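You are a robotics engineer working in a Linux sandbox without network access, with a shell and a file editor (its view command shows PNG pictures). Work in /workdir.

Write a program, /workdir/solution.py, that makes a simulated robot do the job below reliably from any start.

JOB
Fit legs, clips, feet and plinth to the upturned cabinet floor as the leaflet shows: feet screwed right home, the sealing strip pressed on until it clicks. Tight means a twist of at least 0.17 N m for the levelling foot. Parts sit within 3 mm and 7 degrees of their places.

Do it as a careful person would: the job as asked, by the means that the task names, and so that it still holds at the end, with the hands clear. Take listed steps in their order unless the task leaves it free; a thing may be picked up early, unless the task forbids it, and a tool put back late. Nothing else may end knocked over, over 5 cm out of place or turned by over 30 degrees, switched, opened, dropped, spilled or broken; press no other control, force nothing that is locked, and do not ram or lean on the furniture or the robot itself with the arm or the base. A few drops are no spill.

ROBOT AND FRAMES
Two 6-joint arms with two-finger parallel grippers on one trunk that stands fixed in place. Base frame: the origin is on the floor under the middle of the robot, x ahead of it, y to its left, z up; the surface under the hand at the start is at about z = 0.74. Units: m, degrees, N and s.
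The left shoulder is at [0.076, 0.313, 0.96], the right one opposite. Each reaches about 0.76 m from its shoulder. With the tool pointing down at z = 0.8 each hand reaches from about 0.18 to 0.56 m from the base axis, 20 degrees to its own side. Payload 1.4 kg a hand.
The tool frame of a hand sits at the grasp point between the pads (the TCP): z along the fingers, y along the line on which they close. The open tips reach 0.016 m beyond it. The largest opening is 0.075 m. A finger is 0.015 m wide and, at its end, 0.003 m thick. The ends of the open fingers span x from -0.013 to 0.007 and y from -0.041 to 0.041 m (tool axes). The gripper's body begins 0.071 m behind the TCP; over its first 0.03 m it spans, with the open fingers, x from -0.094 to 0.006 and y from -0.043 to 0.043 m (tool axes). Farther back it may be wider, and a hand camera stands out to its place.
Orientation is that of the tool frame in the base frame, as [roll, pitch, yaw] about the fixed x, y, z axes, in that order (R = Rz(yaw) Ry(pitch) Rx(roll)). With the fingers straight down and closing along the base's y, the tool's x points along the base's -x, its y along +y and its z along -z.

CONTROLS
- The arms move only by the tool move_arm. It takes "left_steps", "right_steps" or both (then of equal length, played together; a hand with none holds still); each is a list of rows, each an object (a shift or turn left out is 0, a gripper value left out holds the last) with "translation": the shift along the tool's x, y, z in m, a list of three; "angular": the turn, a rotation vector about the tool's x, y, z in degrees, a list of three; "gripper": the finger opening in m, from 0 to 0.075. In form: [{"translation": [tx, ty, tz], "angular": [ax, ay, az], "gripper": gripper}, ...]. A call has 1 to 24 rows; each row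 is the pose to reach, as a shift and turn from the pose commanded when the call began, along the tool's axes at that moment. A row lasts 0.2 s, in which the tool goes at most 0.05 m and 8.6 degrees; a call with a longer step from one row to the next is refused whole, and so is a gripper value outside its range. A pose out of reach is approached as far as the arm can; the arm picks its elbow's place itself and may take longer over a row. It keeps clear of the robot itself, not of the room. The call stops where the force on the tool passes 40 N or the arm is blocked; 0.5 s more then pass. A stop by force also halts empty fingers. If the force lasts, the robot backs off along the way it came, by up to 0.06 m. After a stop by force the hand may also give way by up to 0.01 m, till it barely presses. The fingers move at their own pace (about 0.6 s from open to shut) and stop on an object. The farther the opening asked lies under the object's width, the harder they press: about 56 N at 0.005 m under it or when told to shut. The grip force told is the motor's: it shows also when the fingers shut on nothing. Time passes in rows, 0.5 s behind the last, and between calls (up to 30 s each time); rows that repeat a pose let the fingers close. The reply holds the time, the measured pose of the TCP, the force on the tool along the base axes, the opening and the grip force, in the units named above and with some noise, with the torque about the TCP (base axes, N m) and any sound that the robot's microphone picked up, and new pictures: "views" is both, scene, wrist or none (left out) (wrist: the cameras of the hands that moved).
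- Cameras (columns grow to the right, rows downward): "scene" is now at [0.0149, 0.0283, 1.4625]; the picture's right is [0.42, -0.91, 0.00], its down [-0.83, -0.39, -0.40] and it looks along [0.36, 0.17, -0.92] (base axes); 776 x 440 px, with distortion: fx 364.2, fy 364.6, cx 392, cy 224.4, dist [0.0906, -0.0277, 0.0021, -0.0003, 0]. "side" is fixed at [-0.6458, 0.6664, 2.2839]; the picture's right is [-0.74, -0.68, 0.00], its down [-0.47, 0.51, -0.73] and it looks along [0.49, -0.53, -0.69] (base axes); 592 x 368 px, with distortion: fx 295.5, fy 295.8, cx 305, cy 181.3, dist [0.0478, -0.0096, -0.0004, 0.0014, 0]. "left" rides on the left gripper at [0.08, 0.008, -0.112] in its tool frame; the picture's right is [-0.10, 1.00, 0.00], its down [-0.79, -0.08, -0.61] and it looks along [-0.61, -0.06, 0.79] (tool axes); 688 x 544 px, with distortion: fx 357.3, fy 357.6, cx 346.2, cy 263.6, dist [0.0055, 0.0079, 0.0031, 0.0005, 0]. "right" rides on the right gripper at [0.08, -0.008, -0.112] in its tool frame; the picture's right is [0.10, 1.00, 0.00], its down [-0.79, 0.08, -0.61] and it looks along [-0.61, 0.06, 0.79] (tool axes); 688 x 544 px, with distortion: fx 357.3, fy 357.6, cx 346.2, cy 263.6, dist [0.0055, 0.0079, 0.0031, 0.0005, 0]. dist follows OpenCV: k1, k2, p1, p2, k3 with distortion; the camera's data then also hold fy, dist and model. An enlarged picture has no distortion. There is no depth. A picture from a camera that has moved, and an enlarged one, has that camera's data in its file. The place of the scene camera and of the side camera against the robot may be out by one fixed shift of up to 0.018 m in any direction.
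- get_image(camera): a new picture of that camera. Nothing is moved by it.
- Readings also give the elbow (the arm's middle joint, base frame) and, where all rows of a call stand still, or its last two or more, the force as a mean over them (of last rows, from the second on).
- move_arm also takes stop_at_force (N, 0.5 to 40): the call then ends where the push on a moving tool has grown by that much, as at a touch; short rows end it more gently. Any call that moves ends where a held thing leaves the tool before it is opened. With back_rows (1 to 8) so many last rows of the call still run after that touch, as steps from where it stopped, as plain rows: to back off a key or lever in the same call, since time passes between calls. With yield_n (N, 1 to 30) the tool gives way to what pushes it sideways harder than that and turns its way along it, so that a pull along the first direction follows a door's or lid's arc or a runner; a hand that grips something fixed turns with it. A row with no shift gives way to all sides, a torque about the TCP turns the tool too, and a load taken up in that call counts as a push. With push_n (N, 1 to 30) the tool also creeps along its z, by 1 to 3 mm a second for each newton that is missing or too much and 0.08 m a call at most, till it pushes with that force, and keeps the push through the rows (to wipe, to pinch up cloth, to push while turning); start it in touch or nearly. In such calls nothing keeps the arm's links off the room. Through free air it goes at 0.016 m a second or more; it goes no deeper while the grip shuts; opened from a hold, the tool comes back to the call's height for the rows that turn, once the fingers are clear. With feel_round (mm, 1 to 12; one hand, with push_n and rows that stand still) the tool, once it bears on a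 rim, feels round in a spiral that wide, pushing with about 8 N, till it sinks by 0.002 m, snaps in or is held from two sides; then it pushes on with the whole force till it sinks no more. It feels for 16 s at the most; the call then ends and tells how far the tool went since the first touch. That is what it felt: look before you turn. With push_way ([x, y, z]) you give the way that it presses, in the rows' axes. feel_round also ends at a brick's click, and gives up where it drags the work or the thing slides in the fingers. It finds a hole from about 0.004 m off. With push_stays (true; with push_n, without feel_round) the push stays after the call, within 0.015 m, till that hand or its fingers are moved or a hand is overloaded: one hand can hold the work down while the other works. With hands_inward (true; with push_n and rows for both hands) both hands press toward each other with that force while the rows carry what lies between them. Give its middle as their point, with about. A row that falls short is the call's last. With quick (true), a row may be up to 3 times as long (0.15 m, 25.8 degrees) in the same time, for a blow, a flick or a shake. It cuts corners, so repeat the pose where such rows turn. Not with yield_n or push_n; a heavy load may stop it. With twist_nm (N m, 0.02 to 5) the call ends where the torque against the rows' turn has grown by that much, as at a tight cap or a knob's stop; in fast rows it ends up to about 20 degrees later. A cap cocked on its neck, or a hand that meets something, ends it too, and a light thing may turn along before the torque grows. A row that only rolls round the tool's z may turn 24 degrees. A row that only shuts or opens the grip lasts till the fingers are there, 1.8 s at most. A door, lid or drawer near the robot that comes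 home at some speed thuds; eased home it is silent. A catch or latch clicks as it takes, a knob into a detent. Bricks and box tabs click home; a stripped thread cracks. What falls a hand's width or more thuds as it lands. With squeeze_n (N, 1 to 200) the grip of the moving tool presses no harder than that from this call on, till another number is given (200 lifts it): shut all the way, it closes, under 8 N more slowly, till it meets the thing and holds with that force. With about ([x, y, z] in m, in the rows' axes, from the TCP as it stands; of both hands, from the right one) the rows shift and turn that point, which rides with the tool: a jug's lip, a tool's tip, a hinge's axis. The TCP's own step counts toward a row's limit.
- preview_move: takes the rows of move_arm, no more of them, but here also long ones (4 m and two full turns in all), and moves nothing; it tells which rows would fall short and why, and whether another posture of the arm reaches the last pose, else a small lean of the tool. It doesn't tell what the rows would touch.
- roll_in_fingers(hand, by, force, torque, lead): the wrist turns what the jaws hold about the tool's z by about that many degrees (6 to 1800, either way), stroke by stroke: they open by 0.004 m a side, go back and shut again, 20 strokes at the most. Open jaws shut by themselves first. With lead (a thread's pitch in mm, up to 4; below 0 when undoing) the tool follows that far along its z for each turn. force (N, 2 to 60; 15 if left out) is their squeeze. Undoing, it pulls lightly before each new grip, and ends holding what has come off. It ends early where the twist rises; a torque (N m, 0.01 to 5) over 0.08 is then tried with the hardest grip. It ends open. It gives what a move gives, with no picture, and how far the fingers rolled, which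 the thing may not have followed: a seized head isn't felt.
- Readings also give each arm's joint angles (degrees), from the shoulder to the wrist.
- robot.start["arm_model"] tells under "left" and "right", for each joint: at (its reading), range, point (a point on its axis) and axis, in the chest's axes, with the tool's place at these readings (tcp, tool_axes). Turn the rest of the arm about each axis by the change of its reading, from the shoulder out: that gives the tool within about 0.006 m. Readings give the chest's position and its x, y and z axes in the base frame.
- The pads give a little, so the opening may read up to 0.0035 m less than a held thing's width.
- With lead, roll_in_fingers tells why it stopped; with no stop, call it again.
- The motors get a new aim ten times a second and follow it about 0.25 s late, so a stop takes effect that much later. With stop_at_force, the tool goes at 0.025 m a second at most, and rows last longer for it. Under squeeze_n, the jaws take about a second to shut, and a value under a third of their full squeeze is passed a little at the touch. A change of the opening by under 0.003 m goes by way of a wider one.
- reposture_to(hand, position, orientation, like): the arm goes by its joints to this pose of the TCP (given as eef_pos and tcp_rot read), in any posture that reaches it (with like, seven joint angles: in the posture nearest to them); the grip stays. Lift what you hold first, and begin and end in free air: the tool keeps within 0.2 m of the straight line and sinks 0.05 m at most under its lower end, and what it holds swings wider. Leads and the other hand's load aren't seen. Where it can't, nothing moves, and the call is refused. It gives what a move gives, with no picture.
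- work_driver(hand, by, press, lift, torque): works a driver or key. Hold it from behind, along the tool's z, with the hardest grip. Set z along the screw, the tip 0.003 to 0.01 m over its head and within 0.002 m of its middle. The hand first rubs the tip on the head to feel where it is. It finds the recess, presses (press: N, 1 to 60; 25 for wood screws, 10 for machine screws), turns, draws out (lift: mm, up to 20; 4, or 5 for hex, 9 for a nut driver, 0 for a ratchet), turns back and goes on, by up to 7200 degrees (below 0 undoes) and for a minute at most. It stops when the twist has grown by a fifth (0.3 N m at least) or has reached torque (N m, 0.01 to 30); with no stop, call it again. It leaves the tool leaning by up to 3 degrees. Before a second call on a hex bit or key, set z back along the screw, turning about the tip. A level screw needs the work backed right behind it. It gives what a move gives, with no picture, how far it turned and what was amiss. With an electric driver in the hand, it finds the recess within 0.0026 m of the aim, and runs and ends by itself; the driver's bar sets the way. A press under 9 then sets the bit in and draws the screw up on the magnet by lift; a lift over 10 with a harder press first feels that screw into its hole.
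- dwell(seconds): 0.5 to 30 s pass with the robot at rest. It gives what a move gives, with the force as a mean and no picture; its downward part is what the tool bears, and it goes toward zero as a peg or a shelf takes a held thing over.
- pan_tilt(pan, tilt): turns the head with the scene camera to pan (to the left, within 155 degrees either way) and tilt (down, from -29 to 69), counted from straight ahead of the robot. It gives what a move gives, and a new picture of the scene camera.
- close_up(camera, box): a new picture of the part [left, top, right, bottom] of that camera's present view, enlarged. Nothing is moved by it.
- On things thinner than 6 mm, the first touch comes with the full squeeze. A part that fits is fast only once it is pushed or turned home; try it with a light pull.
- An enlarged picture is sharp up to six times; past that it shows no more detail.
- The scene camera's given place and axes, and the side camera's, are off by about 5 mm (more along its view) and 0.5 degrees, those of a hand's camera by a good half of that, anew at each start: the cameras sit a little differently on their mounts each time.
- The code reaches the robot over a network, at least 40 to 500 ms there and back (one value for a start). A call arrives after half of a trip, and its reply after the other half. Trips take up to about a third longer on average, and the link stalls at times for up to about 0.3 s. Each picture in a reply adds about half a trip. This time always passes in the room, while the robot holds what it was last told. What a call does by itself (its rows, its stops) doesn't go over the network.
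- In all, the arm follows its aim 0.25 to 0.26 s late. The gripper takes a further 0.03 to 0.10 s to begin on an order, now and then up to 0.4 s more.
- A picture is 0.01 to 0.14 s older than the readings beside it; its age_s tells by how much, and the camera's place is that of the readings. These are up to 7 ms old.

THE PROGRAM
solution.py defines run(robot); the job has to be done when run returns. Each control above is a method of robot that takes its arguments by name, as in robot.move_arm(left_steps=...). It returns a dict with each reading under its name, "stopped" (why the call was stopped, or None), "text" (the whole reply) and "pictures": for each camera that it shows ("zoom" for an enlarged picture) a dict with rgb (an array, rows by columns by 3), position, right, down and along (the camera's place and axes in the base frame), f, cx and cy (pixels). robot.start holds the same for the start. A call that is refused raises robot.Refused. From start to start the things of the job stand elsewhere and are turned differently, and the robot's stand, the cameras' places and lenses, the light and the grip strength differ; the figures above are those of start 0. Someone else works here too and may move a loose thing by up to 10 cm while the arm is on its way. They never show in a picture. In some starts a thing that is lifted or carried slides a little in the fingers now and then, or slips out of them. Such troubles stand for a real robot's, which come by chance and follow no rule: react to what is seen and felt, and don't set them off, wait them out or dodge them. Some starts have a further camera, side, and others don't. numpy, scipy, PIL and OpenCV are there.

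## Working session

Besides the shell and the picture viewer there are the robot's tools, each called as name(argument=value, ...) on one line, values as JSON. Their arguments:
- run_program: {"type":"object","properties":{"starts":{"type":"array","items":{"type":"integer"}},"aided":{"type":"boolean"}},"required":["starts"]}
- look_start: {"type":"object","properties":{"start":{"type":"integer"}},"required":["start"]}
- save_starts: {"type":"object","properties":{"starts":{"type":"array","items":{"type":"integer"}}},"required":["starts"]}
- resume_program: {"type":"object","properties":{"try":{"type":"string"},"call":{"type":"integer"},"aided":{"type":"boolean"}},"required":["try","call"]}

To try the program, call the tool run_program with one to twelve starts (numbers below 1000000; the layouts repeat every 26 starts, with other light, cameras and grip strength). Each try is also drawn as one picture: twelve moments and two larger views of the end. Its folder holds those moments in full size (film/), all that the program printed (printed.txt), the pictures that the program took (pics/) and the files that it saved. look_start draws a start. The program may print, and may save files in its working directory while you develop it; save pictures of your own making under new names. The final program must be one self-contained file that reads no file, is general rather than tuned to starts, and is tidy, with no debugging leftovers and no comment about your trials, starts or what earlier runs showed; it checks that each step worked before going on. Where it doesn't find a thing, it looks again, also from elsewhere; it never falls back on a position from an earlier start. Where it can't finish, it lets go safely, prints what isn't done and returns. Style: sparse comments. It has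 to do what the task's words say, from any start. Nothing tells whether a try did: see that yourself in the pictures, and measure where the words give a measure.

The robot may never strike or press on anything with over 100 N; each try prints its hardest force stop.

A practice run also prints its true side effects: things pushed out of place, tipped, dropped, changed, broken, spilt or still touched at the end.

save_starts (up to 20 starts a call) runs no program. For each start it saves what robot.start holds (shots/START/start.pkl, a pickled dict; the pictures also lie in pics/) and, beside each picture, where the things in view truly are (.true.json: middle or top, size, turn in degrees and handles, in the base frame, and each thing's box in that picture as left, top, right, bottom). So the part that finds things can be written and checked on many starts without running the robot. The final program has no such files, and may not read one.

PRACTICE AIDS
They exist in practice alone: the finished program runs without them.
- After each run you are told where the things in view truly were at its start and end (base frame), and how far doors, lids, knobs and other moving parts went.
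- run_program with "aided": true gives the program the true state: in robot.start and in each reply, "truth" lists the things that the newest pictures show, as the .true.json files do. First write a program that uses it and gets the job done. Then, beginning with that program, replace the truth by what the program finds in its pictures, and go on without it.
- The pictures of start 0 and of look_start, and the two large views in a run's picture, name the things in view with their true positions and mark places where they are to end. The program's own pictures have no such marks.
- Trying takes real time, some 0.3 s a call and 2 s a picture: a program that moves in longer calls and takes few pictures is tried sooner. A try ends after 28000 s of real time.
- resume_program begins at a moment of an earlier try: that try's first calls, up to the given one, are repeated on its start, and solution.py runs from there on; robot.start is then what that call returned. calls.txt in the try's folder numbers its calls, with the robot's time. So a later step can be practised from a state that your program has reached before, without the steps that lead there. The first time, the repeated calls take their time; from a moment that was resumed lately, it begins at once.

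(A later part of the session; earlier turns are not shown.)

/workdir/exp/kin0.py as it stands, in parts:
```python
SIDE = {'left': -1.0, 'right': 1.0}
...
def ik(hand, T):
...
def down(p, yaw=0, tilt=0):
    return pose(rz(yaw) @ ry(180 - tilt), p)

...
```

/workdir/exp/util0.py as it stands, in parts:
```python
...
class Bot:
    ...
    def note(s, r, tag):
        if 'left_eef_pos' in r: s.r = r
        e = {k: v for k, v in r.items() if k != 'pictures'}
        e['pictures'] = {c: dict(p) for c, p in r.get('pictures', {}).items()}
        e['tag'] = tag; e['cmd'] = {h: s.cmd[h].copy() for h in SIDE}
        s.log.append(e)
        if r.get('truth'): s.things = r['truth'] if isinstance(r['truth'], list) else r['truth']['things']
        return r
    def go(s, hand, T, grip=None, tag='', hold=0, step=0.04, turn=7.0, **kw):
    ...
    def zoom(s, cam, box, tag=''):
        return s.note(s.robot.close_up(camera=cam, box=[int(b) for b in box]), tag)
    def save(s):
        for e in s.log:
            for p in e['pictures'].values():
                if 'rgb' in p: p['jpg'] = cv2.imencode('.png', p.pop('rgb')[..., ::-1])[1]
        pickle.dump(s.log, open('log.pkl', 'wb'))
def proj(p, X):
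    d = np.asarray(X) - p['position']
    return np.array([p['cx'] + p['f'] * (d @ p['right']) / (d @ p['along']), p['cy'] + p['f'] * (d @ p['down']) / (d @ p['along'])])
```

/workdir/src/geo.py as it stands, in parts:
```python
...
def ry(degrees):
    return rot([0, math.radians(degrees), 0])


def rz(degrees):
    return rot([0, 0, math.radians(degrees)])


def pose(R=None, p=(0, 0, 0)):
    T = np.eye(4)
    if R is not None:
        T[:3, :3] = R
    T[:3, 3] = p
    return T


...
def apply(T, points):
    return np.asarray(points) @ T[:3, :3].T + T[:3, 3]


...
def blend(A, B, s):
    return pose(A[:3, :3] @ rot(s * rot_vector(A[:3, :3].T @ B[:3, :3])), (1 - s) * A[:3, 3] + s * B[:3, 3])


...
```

run_program(starts=[0,5,15], aided=true)

```text
start 0: the program ran to its end; ended at 7 s after 18 calls; force stops 1, the hardest at 44 N; side effects: none; picture: runs/004_start0/film.png
truly, at the start (base frame, m): cabinet floor middle [0.352, 0.265, 0.759], turned -88.0 degrees; cabinet leg middle [0.529, 0.561, 0.787], turned 120.0 degrees; plinth clip middle [0.212, 0.585, 0.762], turned -68.0 degrees; cabinet leg middle [0.469, 0.013, 0.799], turned -153.0 degrees; plinth clip middle [0.197, 0.08, 0.758], turned 91.0 degrees; cabinet leg middle [0.407, 0.442, 0.76], turned 108.0 degrees; cabinet leg middle [0.285, 0.043, 0.8], turned 146.0 degrees; plinth middle [0.32, 0.663, 0.802], turned -179.0 degrees; levelling foot middle [0.324, 0.725, 0.755], turned 2.0 degrees; levelling foot middle [0.355, -0.203, 0.755], turned 159.0 degrees; levelling foot middle [0.361, 0.6, 0.767], turned -4.0 degrees; levelling foot middle [0.203, 0.0, 0.767], turned 112.0 degrees; sealing strip middle [0.308, -0.14, 0.759], turned 1.0 degrees; parts board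 middle [0.307, -0.055, 0.755], turned -89.0 degrees; parts board middle [0.321, 0.581, 0.756], turned -89.0 degrees
truly, at the end (base frame, m): cabinet floor middle [0.352, 0.265, 0.759], turned -88.0 degrees; cabinet leg middle [0.529, 0.561, 0.787], turned 120.0 degrees; plinth clip middle [0.212, 0.585, 0.762], turned -68.0 degrees; cabinet leg middle [0.469, 0.013, 0.799], turned -153.0 degrees; plinth clip middle [0.197, 0.08, 0.758], turned 91.0 degrees; cabinet leg middle [0.407, 0.442, 0.76], turned 108.0 degrees; cabinet leg middle [0.285, 0.043, 0.8], turned 146.0 degrees; plinth middle [0.32, 0.663, 0.802], turned -179.0 degrees; levelling foot middle [0.324, 0.725, 0.755], turned 2.0 degrees; levelling foot middle [0.355, -0.203, 0.755], turned 159.0 degrees; levelling foot middle [0.361, 0.6, 0.767], turned -4.0 degrees; levelling foot middle [0.203, 0.0, 0.767], turned 112.0 degrees; sealing strip middle [0.308, -0.14, 0.759], turned 1.0 degrees; parts board middle [0.321, 0.581, 0.756], turned -89.0 degrees; parts board middle [0.307, -0.055, 0.755], turned -89.0 degrees
03, 0.0, 0.767] 19.156012773513794
17 sealing strip [0.308, -0.14, 0.759] 20.131510734558105
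left hand would fall short: row 1 (row 1: joint 4 at its end (1 is at the shoulder); short by 0.341 m and 0.0 degrees; no clear posture reaches the last pose from here)
{'stopped': None, 'text': 'every row is in reach', 'every row is in reach': '', 'truth': [{'name': 'cabinet floor', 'centre': [0.352, 0.265, 0.759], 'size': [0.3, 0.27, 0.038], 'yaw': -88.0, 'tilt': 0, 'foot_top_z': [0.74, 0.778]}, {'name': 'cabinet leg', 'centre': [0.529, 0.561, 0.787], 'size': [0.036, 0.036, 0.094], 'yaw': 120.0, 'tilt': 0, 'foot_top_z': [0.74, 0.834]}, {'name': 'plinth clip', 'centre': [0.212, 0.585, 0.762], 'size': [0.04, 0.051, 0.02], 'yaw': -68.0, 'tilt': 0, 'foot_top_z': [0.752, 0.772]}, {'name': 'cabinet leg', 'centre': [0.469, 0.013, 0.799], 'size': [0.036, 0.036, 0.094], 'yaw': -153.0, 'tilt': 0, 'foot_top_z': [0.752, 0.846]}, {'name': 'plinth clip', 'centre': [0.197, 0.08, 0.758], 'size': [0.04, 0.051, 0.02], 'yaw': 91.0, 'tilt': 26, 'foot_top_z': [0.74, 0.775]}, {'name': 'cabinet leg', 'centre': [0.407, 0.442, 0.76], 'size': [0.036, 0.036, 0.094], 'yaw': 108.0, 'tilt': 101, 'foot_top_z': [0.727, 0.793]}, {'name': 'cabinet leg', 'centre': [0.285, 0.043, 0.8], 'size': [0.036, 0.036, 0.094], 'yaw': 146.0, 'tilt': 4, 'foot_top_z': [0.751, 0.848]}, {'name': 'plinth', 'centre': [0.32, 0.663, 0.802], 'size': [0.3, 0.028, 0.1], 'yaw': -179.0, 'tilt': 0, 'foot_top_z': [0.752, 0.852]}, {'name': 'levelling foot', 'centre': [0.324, 0.725, 0.755], 'size': [0.05, 0.05, 0.031], 'yaw': 2.0, 'tilt': 0, 'foot_top_z': [0.74, 0.771]}, {'name': 'levelling foot', 'centre': [0.355, -0.203, 0.755], 'size': [0.05, 0.05, 0.031], 'yaw': 159.0, 'tilt': 0, 'foot_top_z': [0.74, 0.771]}, {'name': 'levelling foot', 'centre': [0.361, 0.6, 0.767], 'size': [0.05, 0.05, 0.031], 'yaw': -4.0, 'tilt': 0, 'foot_top_z':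 [0.752, 0.783]}, {'name': 'levelling foot', 'centre': [0.203, 0.0, 0.767], 'size': [0.05, 0.05, 0.031], 'yaw': 112.0, 'tilt': 0, 'foot_top_z': [0.752, 0.783]}, {'name': 'sealing strip', 'centre': [0.308, -0.14, 0.759], 'size': [0.3, 0.023, 0.014], 'yaw': 1.0, 'tilt': 0, 'foot_top_z': [0.752, 0.766]}, {'name': 'parts board', 'centre': [0.321, 0.581, 0.756], 'size': [0.25, 0.33, 0.032], 'yaw': -89.0, 'tilt': 0, 'foot_top_z': [0.74, 0.772]}, {'name': 'parts board', 'centre': [0.307, -0.055, 0.755], 'size': [0.25, 0.33, 0.031], 'yaw': -89.0, 'tilt': 0, 'foot_top_z': [0.74, 0.771]}], 'pictures': {}}

start 5: the program ran to its end; ended at 10 s after 18 calls; force stops 0; side effects: none; picture: runs/004_start5/film.png
truly, at the start (base frame, m): cabinet floor middle [0.444, 0.198, 0.759], turned -91.0 degrees; cabinet leg middle [0.622, 0.498, 0.787], turned -55.0 degrees; plinth clip middle [0.357, 0.481, 0.762], turned -65.0 degrees; cabinet leg middle [0.54, -0.015, 0.801], turned -90.0 degrees; plinth clip middle [0.354, -0.033, 0.762], turned -34.0 degrees; cabinet leg middle [0.465, 0.371, 0.756], turned -84.0 degrees; cabinet leg middle [0.445, -0.015, 0.801], turned -90.0 degrees; plinth middle [0.405, 0.744, 0.754], turned -10.0 degrees; levelling foot middle [0.54, 0.476, 0.767], turned 68.0 degrees; levelling foot middle [0.577, -0.113, 0.767], turned 115.0 degrees; levelling foot middle [0.238, 0.526, 0.762], turned -137.0 degrees; levelling foot middle [0.477, -0.111, 0.767], turned 103.0 degrees; sealing strip middle [0.432, -0.222, 0.759], turned 174.0 degrees; parts board middle [0.425, 0.52, 0.756], turned -90.0 degrees; parts board middle [0.425, -0.1, 0.755], turned -90.0 degrees
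truly, at the end (base frame, m): cabinet floor middle [0.444, 0.198, 0.759], turned -91.0 degrees; cabinet leg middle [0.622, 0.498, 0.787], turned -55.0 degrees; plinth clip middle [0.357, 0.481, 0.762], turned -65.0 degrees; cabinet leg middle [0.54, -0.015, 0.801], turned -90.0 degrees; plinth clip middle [0.354, -0.033, 0.762], turned -34.0 degrees; cabinet leg middle [0.465, 0.371, 0.756], turned -84.0 degrees; cabinet leg middle [0.445, -0.015, 0.801], turned -90.0 degrees; plinth middle [0.405, 0.744, 0.754], turned -10.0 degrees; levelling foot middle [0.54, 0.476, 0.767], turned 68.0 degrees; levelling foot middle [0.577, -0.113, 0.767], turned 115.0 degrees; levelling foot middle [0.238, 0.526, 0.762], turned -137.0 degrees; levelling foot middle [0.477, -0.111, 0.767], turned 103.0 degrees; sealing strip middle [0.432, -0.222, 0.759], turned 174.0 degrees; parts board middle [0.425, 0.52, 0.756], turned -90.0 degrees
t [0.577, -0.113, 0.767] 20.124133586883545
15 levelling foot [0.238, 0.526, 0.762] 21.1470627784729
16 levelling foot [0.477, -0.111, 0.767] 22.65400505065918
17 sealing strip [0.432, -0.222, 0.759] 23.659582376480103
left hand would fall short: row 1 (row 1: joint 4 at its end (1 is at the shoulder); short by 0.35 m and 0.0 degrees; no clear posture reaches the last pose from here)
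{'stopped': None, 'text': 'every row is in reach', 'every row is in reach': '', 'truth': [{'name': 'cabinet floor', 'centre': [0.444, 0.198, 0.759], 'size': [0.3, 0.27, 0.038], 'yaw': -91.0, 'tilt': 0, 'foot_top_z': [0.74, 0.778]}, {'name': 'cabinet leg', 'centre': [0.622, 0.498, 0.787], 'size': [0.036, 0.036, 0.094], 'yaw': -55.0, 'tilt': 0, 'foot_top_z': [0.74, 0.834]}, {'name': 'plinth clip', 'centre': [0.357, 0.481, 0.762], 'size': [0.04, 0.051, 0.02], 'yaw': -65.0, 'tilt': 0, 'foot_top_z': [0.752, 0.772]}, {'name': 'cabinet leg', 'centre': [0.54, -0.015, 0.801], 'size': [0.036, 0.036, 0.094], 'yaw': -90.0, 'tilt': 0, 'foot_top_z': [0.754, 0.848]}, {'name': 'plinth clip', 'centre': [0.354, -0.033, 0.762], 'size': [0.04, 0.051, 0.02], 'yaw': -34.0, 'tilt': 0, 'foot_top_z': [0.752, 0.772]}, {'name': 'cabinet leg', 'centre': [0.465, 0.371, 0.756], 'size': [0.036, 0.036, 0.094], 'yaw': -84.0, 'tilt': 94, 'foot_top_z': [0.735, 0.777]}, {'name': 'cabinet leg', 'centre': [0.445, -0.015, 0.801], 'size': [0.036, 0.036, 0.094], 'yaw': -90.0, 'tilt': 0, 'foot_top_z': [0.754, 0.848]}, {'name': 'plinth', 'centre': [0.405, 0.744, 0.754], 'size': [0.3, 0.028, 0.1], 'yaw': -10.0, 'tilt': 90, 'foot_top_z': [0.74, 0.768]}, {'name': 'levelling foot', 'centre': [0.54, 0.476, 0.767], 'size': [0.05, 0.05, 0.031], 'yaw': 68.0, 'tilt': 0, 'foot_top_z': [0.752, 0.783]}, {'name': 'levelling foot', 'centre': [0.577, -0.113, 0.767], 'size': [0.05, 0.05, 0.031], 'yaw': 115.0, 'tilt': 0, 'foot_top_z': [0.752, 0.783]}, {'name': 'levelling foot', 'centre': [0.238, 0.526, 0.762], 'size': [0.05, 0.05, 0.031], 'yaw': -137.0, 'tilt': 70, 'foot_top_z': [0.728, 0.796]}, {'name': 'levelling foot', 'centre': [0.477, -0.111, 0.767], 'size': [0.05, 0.05, 0.031], 'yaw': 103.0, 'tilt': 0, 'foot_top_z': [0.752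, 0.783]}, {'name': 'sealing strip', 'centre': [0.432, -0.222, 0.759], 'size': [0.3, 0.023, 0.014], 'yaw': 174.0, 'tilt': 0, 'foot_top_z': [0.752, 0.766]}, {'name': 'parts board', 'centre': [0.425, 0.52, 0.756], 'size': [0.25, 0.33, 0.032], 'yaw': -90.0, 'tilt': 0, 'foot_top_z': [0.74, 0.772]}], 'pictures': {}}

start 15: the program ran to its end; ended at 7 s after 18 calls; force stops 0; side effects: none; picture: runs/004_start15/film.png
truly, at the start (base frame, m): cabinet floor middle [0.439, 0.095, 0.759], turned -174.0 degrees; cabinet leg middle [0.585, 0.31, 0.799], turned -136.0 degrees; plinth clip middle [0.313, 0.388, 0.762], turned -46.0 degrees; cabinet leg middle [0.668, -0.128, 0.756], turned 89.0 degrees; plinth clip middle [0.369, -0.205, 0.762], turned -87.0 degrees; cabinet leg middle [0.461, 0.249, 0.767], turned 76.0 degrees; cabinet leg middle [0.395, -0.14, 0.799], turned -108.0 degrees; plinth middle [0.412, 0.615, 0.754], turned 5.0 degrees; levelling foot middle [0.607, 0.47, 0.762], turned 100.0 degrees; levelling foot middle [0.619, -0.192, 0.762], turned 136.0 degrees; levelling foot middle [0.485, 0.316, 0.767], turned 0.0 degrees; levelling foot middle [0.509, -0.202, 0.767], turned -35.0 degrees; sealing strip middle [0.414, -0.389, 0.747], turned -5.0 degrees; parts board middle [0.422, -0.211, 0.755], turned -91.0 degrees; parts board middle [0.425, 0.42, 0.756], turned -90.0 degrees
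truly, at the end (base frame, m): cabinet floor middle [0.439, 0.095, 0.759], turned -174.0 degrees; cabinet leg middle [0.585, 0.31, 0.799], turned -136.0 degrees; plinth clip middle [0.313, 0.388, 0.762], turned -46.0 degrees; cabinet leg middle [0.668, -0.128, 0.756], turned 89.0 degrees; plinth clip middle [0.369, -0.205, 0.762], turned -87.0 degrees; cabinet leg middle [0.461, 0.249, 0.767], turned 76.0 degrees; cabinet leg middle [0.395, -0.14, 0.799], turned -108.0 degrees; plinth middle [0.412, 0.615, 0.754], turned 5.0 degrees; levelling foot middle [0.607, 0.47, 0.762], turned 100.0 degrees; levelling foot middle [0.619, -0.192, 0.762], turned 136.0 degrees; levelling foot middle [0.485, 0.316, 0.767], turned 0.0 degrees; levelling foot middle [0.509, -0.202, 0.767], turned -35.0 degrees; sealing strip middle [0.414, -0.389, 0.747], turned -5.0 degrees; parts board middle [0.422, -0.211, 0.755], turned -91.0 degrees; parts board middle [0.425, 0.42, 0.756], turned -90.0 degrees
] 18.958472967147827
17 sealing strip [0.414, -0.389, 0.747] 20.080050468444824
left hand would fall short: row 1 (row 1: joint 4 at its end (1 is at the shoulder); short by 0.41 m and 0.0 degrees; no clear posture reaches the last pose from here)
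{'stopped': None, 'text': 'every row is in reach', 'every row is in reach': '', 'truth': [{'name': 'cabinet floor', 'centre': [0.439, 0.095, 0.759], 'size': [0.3, 0.27, 0.038], 'yaw': -174.0, 'tilt': 0, 'foot_top_z': [0.74, 0.778]}, {'name': 'cabinet leg', 'centre': [0.585, 0.31, 0.799], 'size': [0.036, 0.036, 0.094], 'yaw': -136.0, 'tilt': 0, 'foot_top_z': [0.752, 0.846]}, {'name': 'plinth clip', 'centre': [0.313, 0.388, 0.762], 'size': [0.04, 0.051, 0.02], 'yaw': -46.0, 'tilt': 0, 'foot_top_z': [0.752, 0.772]}, {'name': 'cabinet leg', 'centre': [0.668, -0.128, 0.756], 'size': [0.036, 0.036, 0.094], 'yaw': 89.0, 'tilt': 94, 'foot_top_z': [0.735, 0.777]}, {'name': 'plinth clip', 'centre': [0.369, -0.205, 0.762], 'size': [0.04, 0.051, 0.02], 'yaw': -87.0, 'tilt': 0, 'foot_top_z': [0.752, 0.772]}, {'name': 'cabinet leg', 'centre': [0.461, 0.249, 0.767], 'size': [0.036, 0.036, 0.094], 'yaw': 76.0, 'tilt': 71, 'foot_top_z': [0.734, 0.8]}, {'name': 'cabinet leg', 'centre': [0.395, -0.14, 0.799], 'size': [0.036, 0.036, 0.094], 'yaw': -108.0, 'tilt': 0, 'foot_top_z': [0.752, 0.846]}, {'name': 'plinth', 'centre': [0.412, 0.615, 0.754], 'size': [0.3, 0.028, 0.1], 'yaw': 5.0, 'tilt': 90, 'foot_top_z': [0.74, 0.768]}, {'name': 'levelling foot', 'centre': [0.607, 0.47, 0.762], 'size': [0.05, 0.05, 0.031], 'yaw': 100.0, 'tilt': 70, 'foot_top_z': [0.725, 0.799]}, {'name': 'levelling foot', 'centre': [0.619, -0.192, 0.762], 'size': [0.05, 0.05, 0.031], 'yaw': 136.0, 'tilt': 70, 'foot_top_z': [0.728, 0.796]}, {'name': 'levelling foot', 'centre': [0.485, 0.316, 0.767], 'size': [0.05, 0.05, 0.031], 'yaw': 0.0, 'tilt': 0, 'foot_top_z': [0.752, 0.783]}, {'name': 'levelling foot', 'centre': [0.509, -0.202, 0.767], 'size': [0.05, 0.05, 0.031], 'yaw': -35.0, 'tilt': 0, 'foot_top_z': [0.752, 0.783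]}, {'name': 'sealing strip', 'centre': [0.414, -0.389, 0.747], 'size': [0.3, 0.023, 0.014], 'yaw': -5.0, 'tilt': 180, 'foot_top_z': [0.74, 0.754]}, {'name': 'parts board', 'centre': [0.422, -0.211, 0.755], 'size': [0.25, 0.33, 0.031], 'yaw': -91.0, 'tilt': 0, 'foot_top_z': [0.74, 0.771]}, {'name': 'parts board', 'centre': [0.425, 0.42, 0.756], 'size': [0.25, 0.33, 0.032], 'yaw': -90.0, 'tilt': 0, 'foot_top_z': [0.74, 0.772]}], 'pictures': {}}
```

```bash
cd /workdir; ls runs; cat runs/*_start5/printed.txt; ls runs/*_start5 runs/*_start5/pics
```

```text
003_start0
004_start0
004_start15
004_start5
/workdir/runs/004_start5 True 2 <class 'list'>
t: 3.1
left_eef_pos: [0.0984, 0.6217, 0.9993]
left_tcp_rot: [179.7, 0.7, -101.0]
left_ft_force: [-0.5, -1.0, -0.9]
left_moment: [0.02, 0.02, -0.02]
left_width: 0.0749
left_grasp_force: 0.1
left_joint angles: [-82.6, 21.1, 0.0, 75.1, 83.2, 90.2, -3.6]
left_elbow: [0.0752, 0.4138, 1.2061]
right_eef_pos: [0.2596, -0.0869, 1.0074]
right_tcp_rot: [179.8, 0.3, -179.5]
right_ft_force: [0.0, -0.5, 0.2]
right_moment: [-0.01, 0.01, 0.0]
right_width: 0.0749
right_grasp_force: 0.0
right_joint angles: [41.2, 11.3, 0.0, 85.8, 82.5, 90.0, 40.7]
right_elbow: [0.1143, -0.2529, 1.2189]
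left joints allow a turn about the tool's z of: [120.0, -120.0]
chest position: [-0.0, -0.0, 0.9601]
chest axes: [[1.0, 0.0, 0.0], [0.0, 1.0, 0.0], [0.0, 0.0, 1.0]]
head pan, tilt: [20.9, 62.0] [] 2.4840471744537354
(0.002437211521390825, 1.2555154184315487)
STOP  stopped in row 11 (right hand): the arm was blocked (forearm on something outside); the commanded pose is now the measured one
(0.0, 0.0) 4.7603538036346436
taken 6.886016845703125
5 cabinet floor [0.444, 0.198, 0.759] 8.64010500907898
6 cabinet leg [0.622, 0.498, 0.787] 9.791641473770142
7 plinth clip [0.357, 0.481, 0.762] 10.900046110153198
8 cabinet leg [0.54, -0.015, 0.801] 12.381314039230347
9 plinth clip [0.354, -0.033, 0.762] 13.74674940109253
10 cabinet leg [0.465, 0.371, 0.756] 15.186242580413818
11 cabinet leg [0.445, -0.015, 0.801] 16.583290100097656
12 plinth [0.405, 0.744, 0.754] 17.90027642250061
13 levelling foot [0.54, 0.476, 0.767] 19.07233691215515
14 levelling foot [0.577, -0.113, 0.767] 20.124133586883545
15 levelling foot [0.238, 0.526, 0.762] 21.1470627784729
16 levelling foot [0.477, -0.111, 0.767] 22.65400505065918
17 sealing strip [0.432, -0.222, 0.759] 23.659582376480103
left hand would fall short: row 1 (row 1: joint 4 at its end (1 is at the shoulder); short by 0.35 m and 0.0 degrees; no clear posture reaches the last pose from here)
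{'stopped': None, 'text': 'every row is in reach', 'every row is in reach': '', 'truth': [{'name': 'cabinet floor', 'centre': [0.444, 0.198, 0.759], 'size': [0.3, 0.27, 0.038], 'yaw': -91.0, 'tilt': 0, 'foot_top_z': [0.74, 0.778]}, {'name': 'cabinet leg', 'centre': [0.622, 0.498, 0.787], 'size': [0.036, 0.036, 0.094], 'yaw': -55.0, 'tilt': 0, 'foot_top_z': [0.74, 0.834]}, {'name': 'plinth clip', 'centre': [0.357, 0.481, 0.762], 'size': [0.04, 0.051, 0.02], 'yaw': -65.0, 'tilt': 0, 'foot_top_z': [0.752, 0.772]}, {'name': 'cabinet leg', 'centre': [0.54, -0.015, 0.801], 'size': [0.036, 0.036, 0.094], 'yaw': -90.0, 'tilt': 0, 'foot_top_z': [0.754, 0.848]}, {'name': 'plinth clip', 'centre': [0.354, -0.033, 0.762], 'size': [0.04, 0.051, 0.02], 'yaw': -34.0, 'tilt': 0, 'foot_top_z': [0.752, 0.772]}, {'name': 'cabinet leg', 'centre': [0.465, 0.371, 0.756], 'size': [0.036, 0.036, 0.094], 'yaw': -84.0, 'tilt': 94, 'foot_top_z': [0.735, 0.777]}, {'name': 'cabinet leg', 'centre': [0.445, -0.015, 0.801], 'size': [0.036, 0.036, 0.094], 'yaw': -90.0, 'tilt': 0, 'foot_top_z': [0.754, 0.848]}, {'name': 'plinth', 'centre': [0.405, 0.744, 0.754], 'size': [0.3, 0.028, 0.1], 'yaw': -10.0, 'tilt': 90, 'foot_top_z': [0.74, 0.768]}, {'name': 'levelling foot', 'centre': [0.54, 0.476, 0.767], 'size': [0.05, 0.05, 0.031], 'yaw': 68.0, 'tilt': 0, 'foot_top_z': [0.752, 0.783]}, {'name': 'levelling foot', 'centre': [0.577, -0.113, 0.767], 'size': [0.05, 0.05, 0.031], 'yaw': 115.0, 'tilt': 0, 'foot_top_z': [0.752, 0.783]}, {'name': 'levelling foot', 'centre': [0.238, 0.526, 0.762], 'size': [0.05, 0.05, 0.031], 'yaw': -137.0, 'tilt': 70, 'foot_top_z': [0.728, 0.796]}, {'name': 'levelling foot', 'centre': [0.477, -0.111, 0.767], 'size': [0.05, 0.05, 0.031], 'yaw': 103.0, 'tilt': 0, 'foot_top_z': [0.752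, 0.783]}, {'name': 'sealing strip', 'centre': [0.432, -0.222, 0.759], 'size': [0.3, 0.023, 0.014], 'yaw': 174.0, 'tilt': 0, 'foot_top_z': [0.752, 0.766]}, {'name': 'parts board', 'centre': [0.425, 0.52, 0.756], 'size': [0.25, 0.33, 0.032], 'yaw': -90.0, 'tilt': 0, 'foot_top_z': [0.74, 0.772]}], 'pictures': {}}
runs/004_start5:
calls.txt
film
film.png
log.pkl
pics
printed.txt
solution.py

runs/004_start5/pics:
000_left.json
000_left.png
000_right.json
000_right.png
000_scene.json
000_scene.png
000_side.json
000_side.png
004_scene.json
004_scene.png
005_zoom.json
005_zoom.png
006_zoom.json
006_zoom.png
007_zoom.json
007_zoom.png
008_zoom.json
008_zoom.png
009_zoom.json
009_zoom.png
010_zoom.json
010_zoom.png
011_zoom.json
011_zoom.png
012_zoom.json
012_zoom.png
013_zoom.json
013_zoom.png
014_zoom.json
014_zoom.png
015_zoom.json
015_zoom.png
016_zoom.json
016_zoom.png
017_zoom.json
017_zoom.png
```

```bash
cd /workdir && grep STOP runs/004*/printed.txt; cat > tools/sheet.py <<'EOF'
import sys
from PIL import Image, ImageDraw
def sheet(files, out, cols=2, w=776, crop=None):
    ims=[Image.open(f).convert('RGB') for f in files]
    if crop: ims=[i.crop((int(i.width*crop[0]),int(i.height*crop[1]),int(i.width*crop[2]),int(i.height*crop[3]))) for i in ims]
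    ims=[i.resize((w,int(i.height*w/i.width)),Image.LANCZOS) for i in ims]
    h=max(i.height for i in ims)
    S=Image.new('RGB',(w*cols,h*((len(ims)+cols-1)//cols)))
    for k,i in enumerate(ims):
        ImageDraw.Draw(i).text((3,3),files[k].split('/')[-1],fill=(255,255,0))
        S.paste(i,((k%cols)*w,(k//cols)*h))
    S.save(out)
if __name__=='__main__':
    sheet(sys.argv[4:],sys.argv[1],int(sys.argv[2]),int(sys.argv[3]))
EOF
python3 tools/sheet.py out/a.png 2 776 runs/004_start5/pics/004_scene.png runs/004_start5/pics/00{5,6,7,8,9}_zoom.png;python3 tools/sheet.py out/b.png 2 776 runs/004_start5/pics/01{0,2,3,5,7}_zoom.png runs/004_start0/pics/012_zoom.png
```

```text
runs/004_start0/printed.txt:STOP  stopped in row 10 (right hand): the force on the tool passed its limit at 44 N (the readings are from after the stop); the commanded pose is now the measured one
runs/004_start15/printed.txt:STOP  stopped in row 11 (right hand): the arm was blocked (forearm on something outside); the commanded pose is now the measured one
runs/004_start5/printed.txt:STOP  stopped in row 11 (right hand): the arm was blocked (forearm on something outside); the commanded pose is now the measured one
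```

View /workdir/out/a.png

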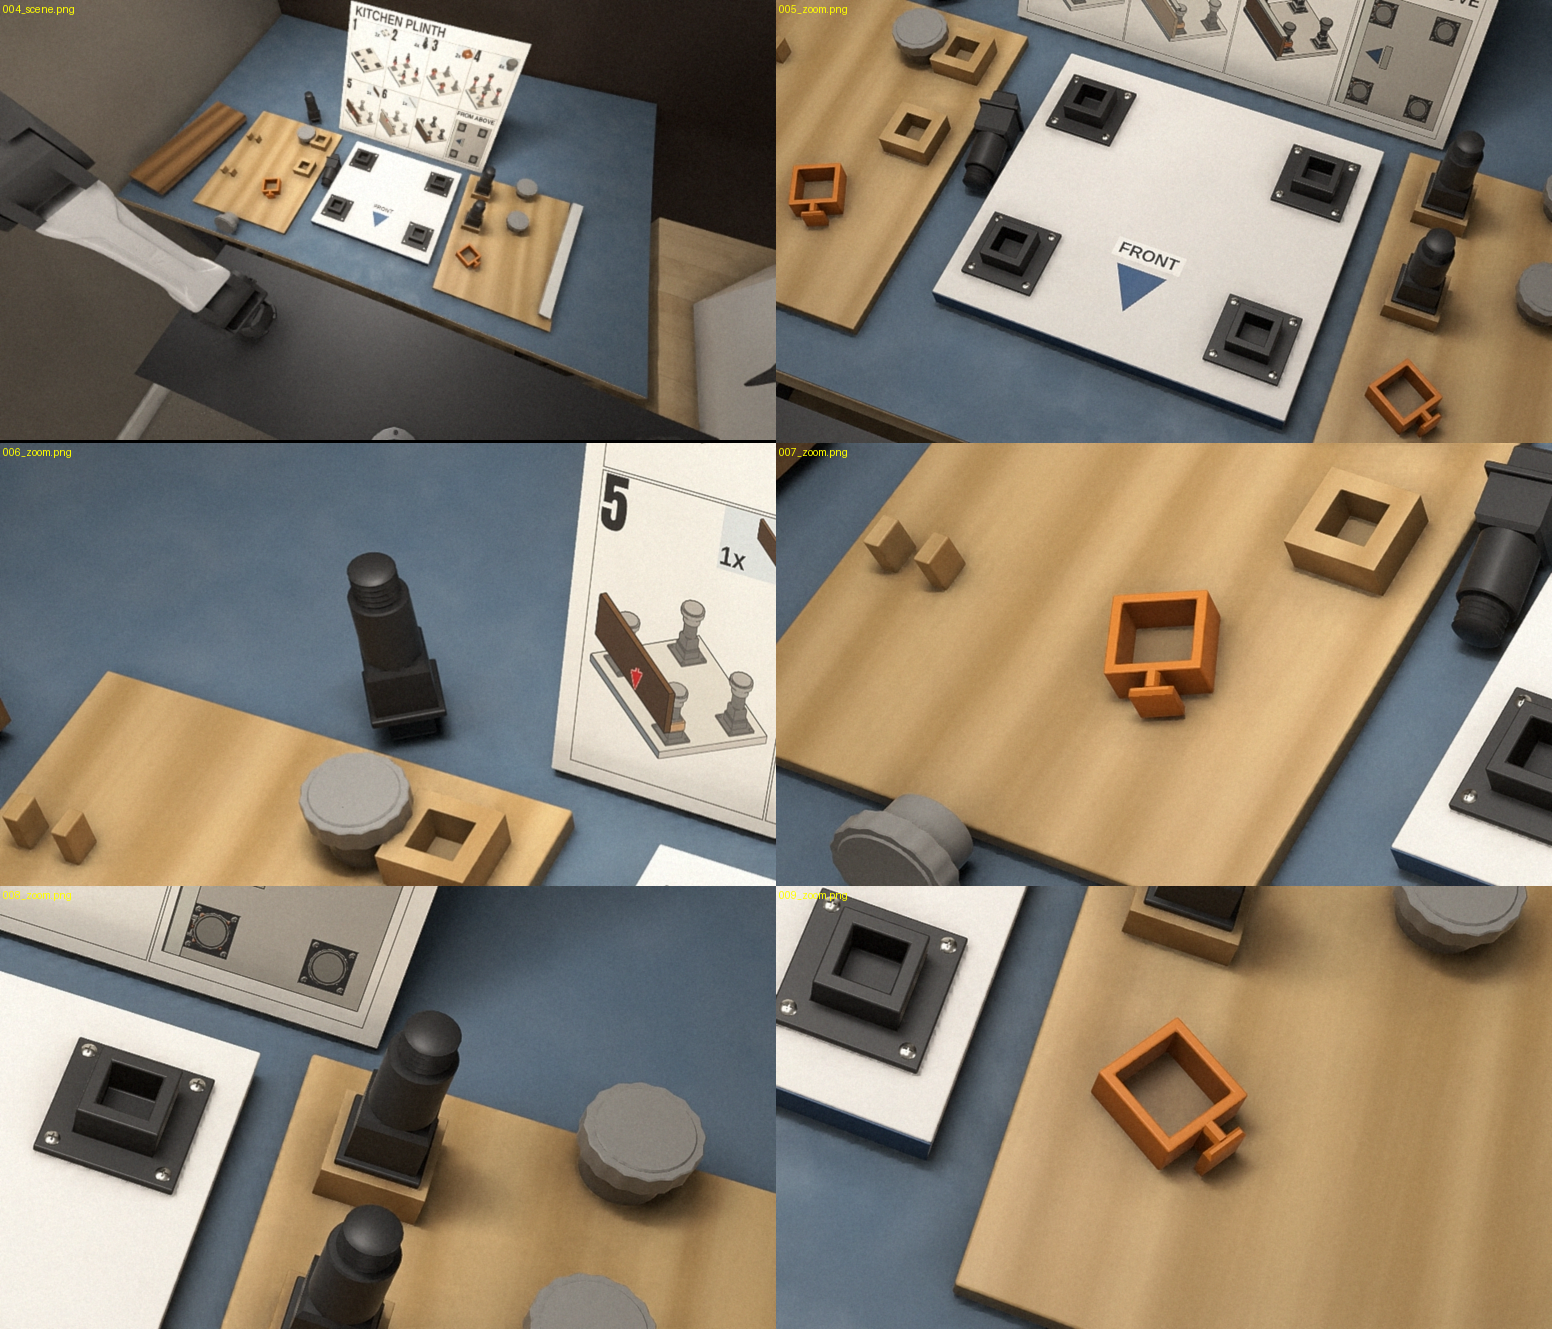

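View /workdir/out/b.png

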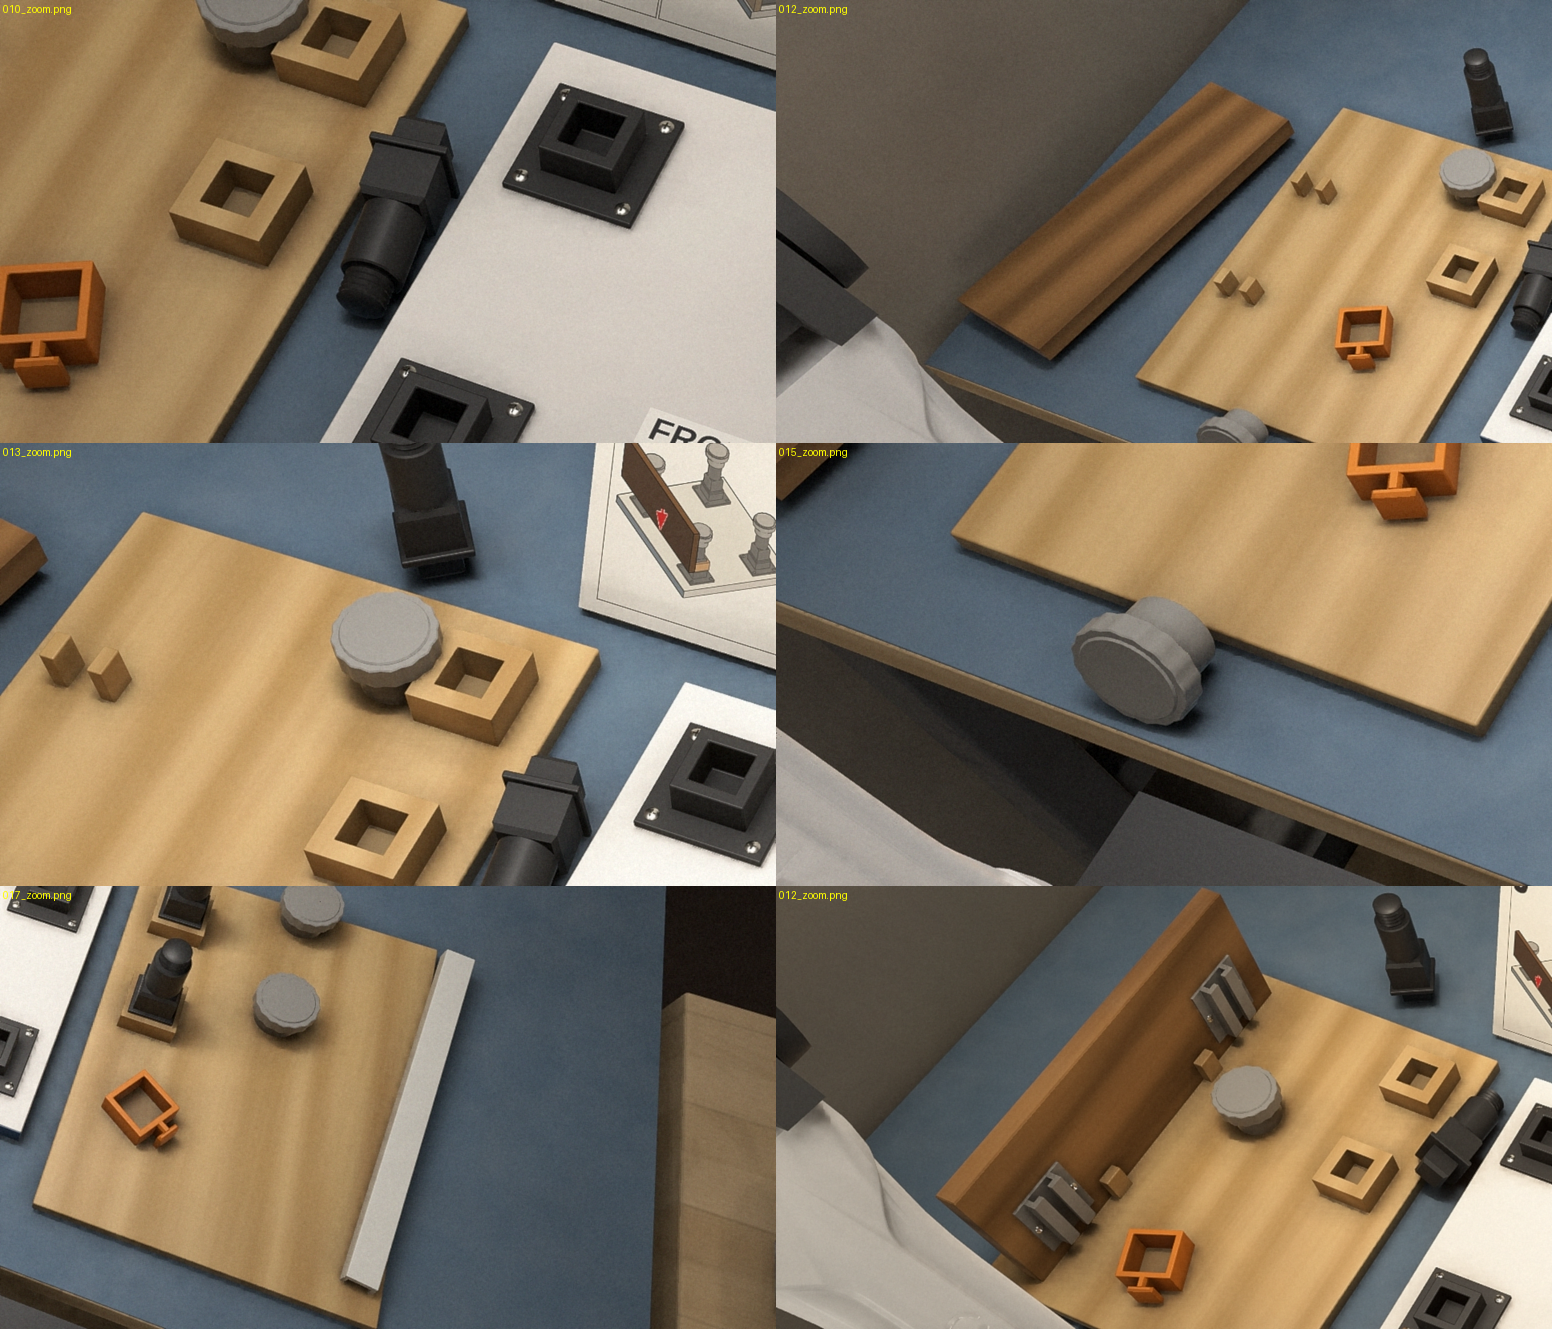

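```bash
cd /workdir && ls -ld --time-style=full-iso runs/004*/calls.txt; cat >> exp/util0.py <<'EOF'

CAM = {h: pose(np.array([[0.10*SIDE[h], 1, 0], [-0.79, 0.08*SIDE[h], -0.61], [-0.61, 0.06*SIDE[h], 0.79]]).T, [0.08, -0.008*SIDE[h], -0.112]) for h in SIDE}
def look_pose(target, dist, yaw, tilt, roll=0, up=12):
    R = rz(yaw) @ ry(180 - tilt) @ rz(roll)
    a = math.radians(37.7 - up)
    d = R @ np.array([-math.sin(a), 0, math.cos(a)])
    cam = np.asarray(target) - dist * d
    return pose(R, cam - R @ np.array([0.08, 0, -0.112]))
def lowest(T):
    P = np.array([[0,.04,.016],[0,-.04,.016],[-.094,.045,-.071],[-.094,-.045,-.071],[.11,.025,-.1],[.11,-.025,-.1]])
    return apply(T, P)[:, 2].min()
EOF
cat > exp/e2.py <<'EOF'
def run(robot):
    b = Bot(robot)
    th = list(b.things)
    F = [t for t in th if t['name'] == 'cabinet floor'][0]
    rng = np.random.default_rng(int(F['centre'][0] * 1000))
    for hand in ('left', 'right'):
        other = 'right' if hand == 'left' else 'left'
        b.go(other, down([0.3, -0.36, 1.0], -10) if other == 'right' else down([0.15, 0.6, 1.0], 70))
        if hand == 'left':
            b.note(robot.get_image(camera='scene'), 'scene'); p = b.log[-1]['pictures']['scene']
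        n = 0
        while n < (26 if hand == 'left' else 16):
            tg = np.array(F['centre']) + rng.normal(0, 0.02, 3) * [1, 1, 0]
            T = look_pose(tg, rng.uniform(0.26, 0.42), rng.uniform(-120, 120), rng.uniform(-35, 25), rng.uniform(-20,20), up=rng.uniform(10, 20))
            if ik(hand, T)[1] < 4 or lowest(T) < 0.88 or T[0, 3] > F['centre'][0] + 0.07: continue
            if min(ik(hand, blend(b.cmd[hand], T, s))[1] for s in np.linspace(0, 1, 12)) < 1: continue
            if apply(T,[.1,0,-.1])[0] < 0.2 or abs(T[1,3]-0.15) > 0.42: continue
            r = b.go(hand, T, views='wrist', tag='cal_' + hand, hold=2)
            n += 1
        if hand == 'right':
            c = proj(p, F['centre']); w = 130
    b.go('right', down([0.3, -0.36, 1.0], -10))
    b.zoom('scene', [c[0] - w, c[1] - w * .57, c[0] + w, c[1] + w * .57], 'floor')
    b.save()
EOF
cat src/geo.py exp/kin0.py exp/util0.py exp/e2.py > solution.py
```

```text
-rw-r--r-- 1 agent agent 324 1970-01-01 00:00:00.000000000 +0000 runs/004_start0/calls.txt
-rw-r--r-- 1 agent agent 324 1970-01-01 00:00:00.000000000 +0000 runs/004_start15/calls.txt
-rw-r--r-- 1 agent agent 326 1970-01-01 00:00:00.000000000 +0000 runs/004_start5/calls.txt
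```

run_program(starts=[5,7], aided=true)

```text
start 5: the program ran to its end; ended at 132 s after 48 calls; force stops 0; side effects: none; picture: runs/005_start5/film.png
truly, at the start (base frame, m): cabinet floor middle [0.444, 0.198, 0.759], turned -91.0 degrees; cabinet leg middle [0.622, 0.498, 0.787], turned -55.0 degrees; plinth clip middle [0.357, 0.481, 0.762], turned -65.0 degrees; cabinet leg middle [0.54, -0.015, 0.801], turned -90.0 degrees; plinth clip middle [0.354, -0.033, 0.762], turned -34.0 degrees; cabinet leg middle [0.465, 0.371, 0.756], turned -84.0 degrees; cabinet leg middle [0.445, -0.015, 0.801], turned -90.0 degrees; plinth middle [0.405, 0.744, 0.754], turned -10.0 degrees; levelling foot middle [0.54, 0.476, 0.767], turned 68.0 degrees; levelling foot middle [0.577, -0.113, 0.767], turned 115.0 degrees; levelling foot middle [0.238, 0.526, 0.762], turned -137.0 degrees; levelling foot middle [0.477, -0.111, 0.767], turned 103.0 degrees; sealing strip middle [0.432, -0.222, 0.759], turned 174.0 degrees; parts board middle [0.425, 0.52, 0.756], turned -90.0 degrees; parts board middle [0.425, -0.1, 0.755], turned -90.0 degrees
truly, at the end (base frame, m): cabinet floor middle [0.444, 0.198, 0.759], turned -91.0 degrees; cabinet leg middle [0.622, 0.498, 0.787], turned -55.0 degrees; plinth clip middle [0.357, 0.481, 0.762], turned -65.0 degrees; cabinet leg middle [0.54, -0.015, 0.801], turned -90.0 degrees; plinth clip middle [0.354, -0.033, 0.762], turned -34.0 degrees; cabinet leg middle [0.465, 0.371, 0.756], turned -84.0 degrees; cabinet leg middle [0.445, -0.015, 0.801], turned -90.0 degrees; plinth middle [0.405, 0.744, 0.754], turned -10.0 degrees; levelling foot middle [0.54, 0.476, 0.767], turned 68.0 degrees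; levelling foot middle [0.577, -0.113, 0.767], turned 115.0 degrees; levelling foot middle [0.238, 0.526, 0.762], turned -137.0 degrees; levelling foot middle [0.477, -0.111, 0.767], turned 103.0 degrees; sealing strip middle [0.432, -0.222, 0.759], turned 174.0 degrees; parts board middle [0.425, 0.52, 0.756], turned -90.0 degrees; parts board middle [0.425, -0.1, 0.755], turned -90.0 degrees

start 7: the program ran to its end; ended at 180 s after 50 calls; force stops 0; side effects: none; picture: runs/005_start7/film.png
truly, at the start (base frame, m): cabinet floor middle [0.346, 0.151, 0.759], turned -88.0 degrees; cabinet leg middle [0.433, 0.431, 0.768], turned 12.0 degrees; plinth clip middle [0.211, 0.364, 0.762], turned 131.0 degrees; cabinet leg middle [0.447, -0.127, 0.799], turned 162.0 degrees; plinth clip middle [0.28, -0.195, 0.762], turned -40.0 degrees; cabinet leg middle [0.283, 0.347, 0.799], turned 97.0 degrees; cabinet leg middle [0.308, -0.064, 0.799], turned 1.0 degrees; plinth middle [0.325, 0.552, 0.802], turned 180.0 degrees; levelling foot middle [0.563, 0.422, 0.755], turned 133.0 degrees; levelling foot middle [0.521, -0.121, 0.755], turned -76.0 degrees; levelling foot middle [0.316, 0.457, 0.767], turned -94.0 degrees; levelling foot middle [0.389, -0.311, 0.761], turned 75.0 degrees; sealing strip middle [0.343, -0.255, 0.759], turned 2.0 degrees; parts board middle [0.325, 0.47, 0.756], turned -90.0 degrees; parts board middle [0.34, -0.17, 0.755], turned -88.0 degrees
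truly, at the end (base frame, m): cabinet floor middle [0.346, 0.151, 0.759], turned -88.0 degrees; cabinet leg middle [0.433, 0.431, 0.768], turned 12.0 degrees; plinth clip middle [0.211, 0.364, 0.762], turned 131.0 degrees; cabinet leg middle [0.447, -0.127, 0.799], turned 162.0 degrees; plinth clip middle [0.28, -0.195, 0.762], turned -40.0 degrees; cabinet leg middle [0.283, 0.347, 0.799], turned 97.0 degrees; cabinet leg middle [0.308, -0.064, 0.799], turned 1.0 degrees; plinth middle [0.325, 0.552, 0.802], turned 180.0 degrees; levelling foot middle [0.563, 0.422, 0.755], turned 133.0 degrees; levelling foot middle [0.521, -0.121, 0.755], turned -76.0 degrees; levelling foot middle [0.316, 0.457, 0.767], turned -94.0 degrees; levelling foot middle [0.389, -0.311, 0.761], turned 75.0 degrees; sealing strip middle [0.343, -0.255, 0.759], turned 2.0 degrees; parts board middle [0.34, -0.17, 0.755], turned -88.0 degrees; parts board middle [0.325, 0.47, 0.756], turned -90.0 degrees
```

```bash
cd /workdir; ls -l --time-style=full-iso runs/005*/log.pkl runs/005*/solution.py runs/005*/printed.txt; python3 tools/sheet.py out/a.png 3 500 $(ls runs/005_start7/pics/*_left.png | sed -n 2,10p)
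```

```text
-rw-r--r-- 1 agent agent 26690317 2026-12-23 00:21:14.724319593 +0000 runs/005_start5/log.pkl
-rw-r--r-- 1 agent agent        0 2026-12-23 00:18:23.141401391 +0000 runs/005_start5/printed.txt
-rw-r--r-- 1 agent agent     7910 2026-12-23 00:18:22.628318264 +0000 runs/005_start5/solution.py
-rw-r--r-- 1 agent agent 26757498 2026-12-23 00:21:50.008321081 +0000 runs/005_start7/log.pkl
-rw-r--r-- 1 agent agent        0 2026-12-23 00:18:22.341928439 +0000 runs/005_start7/printed.txt
-rw-r--r-- 1 agent agent     7910 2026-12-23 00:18:21.825361739 +0000 runs/005_start7/solution.py
```

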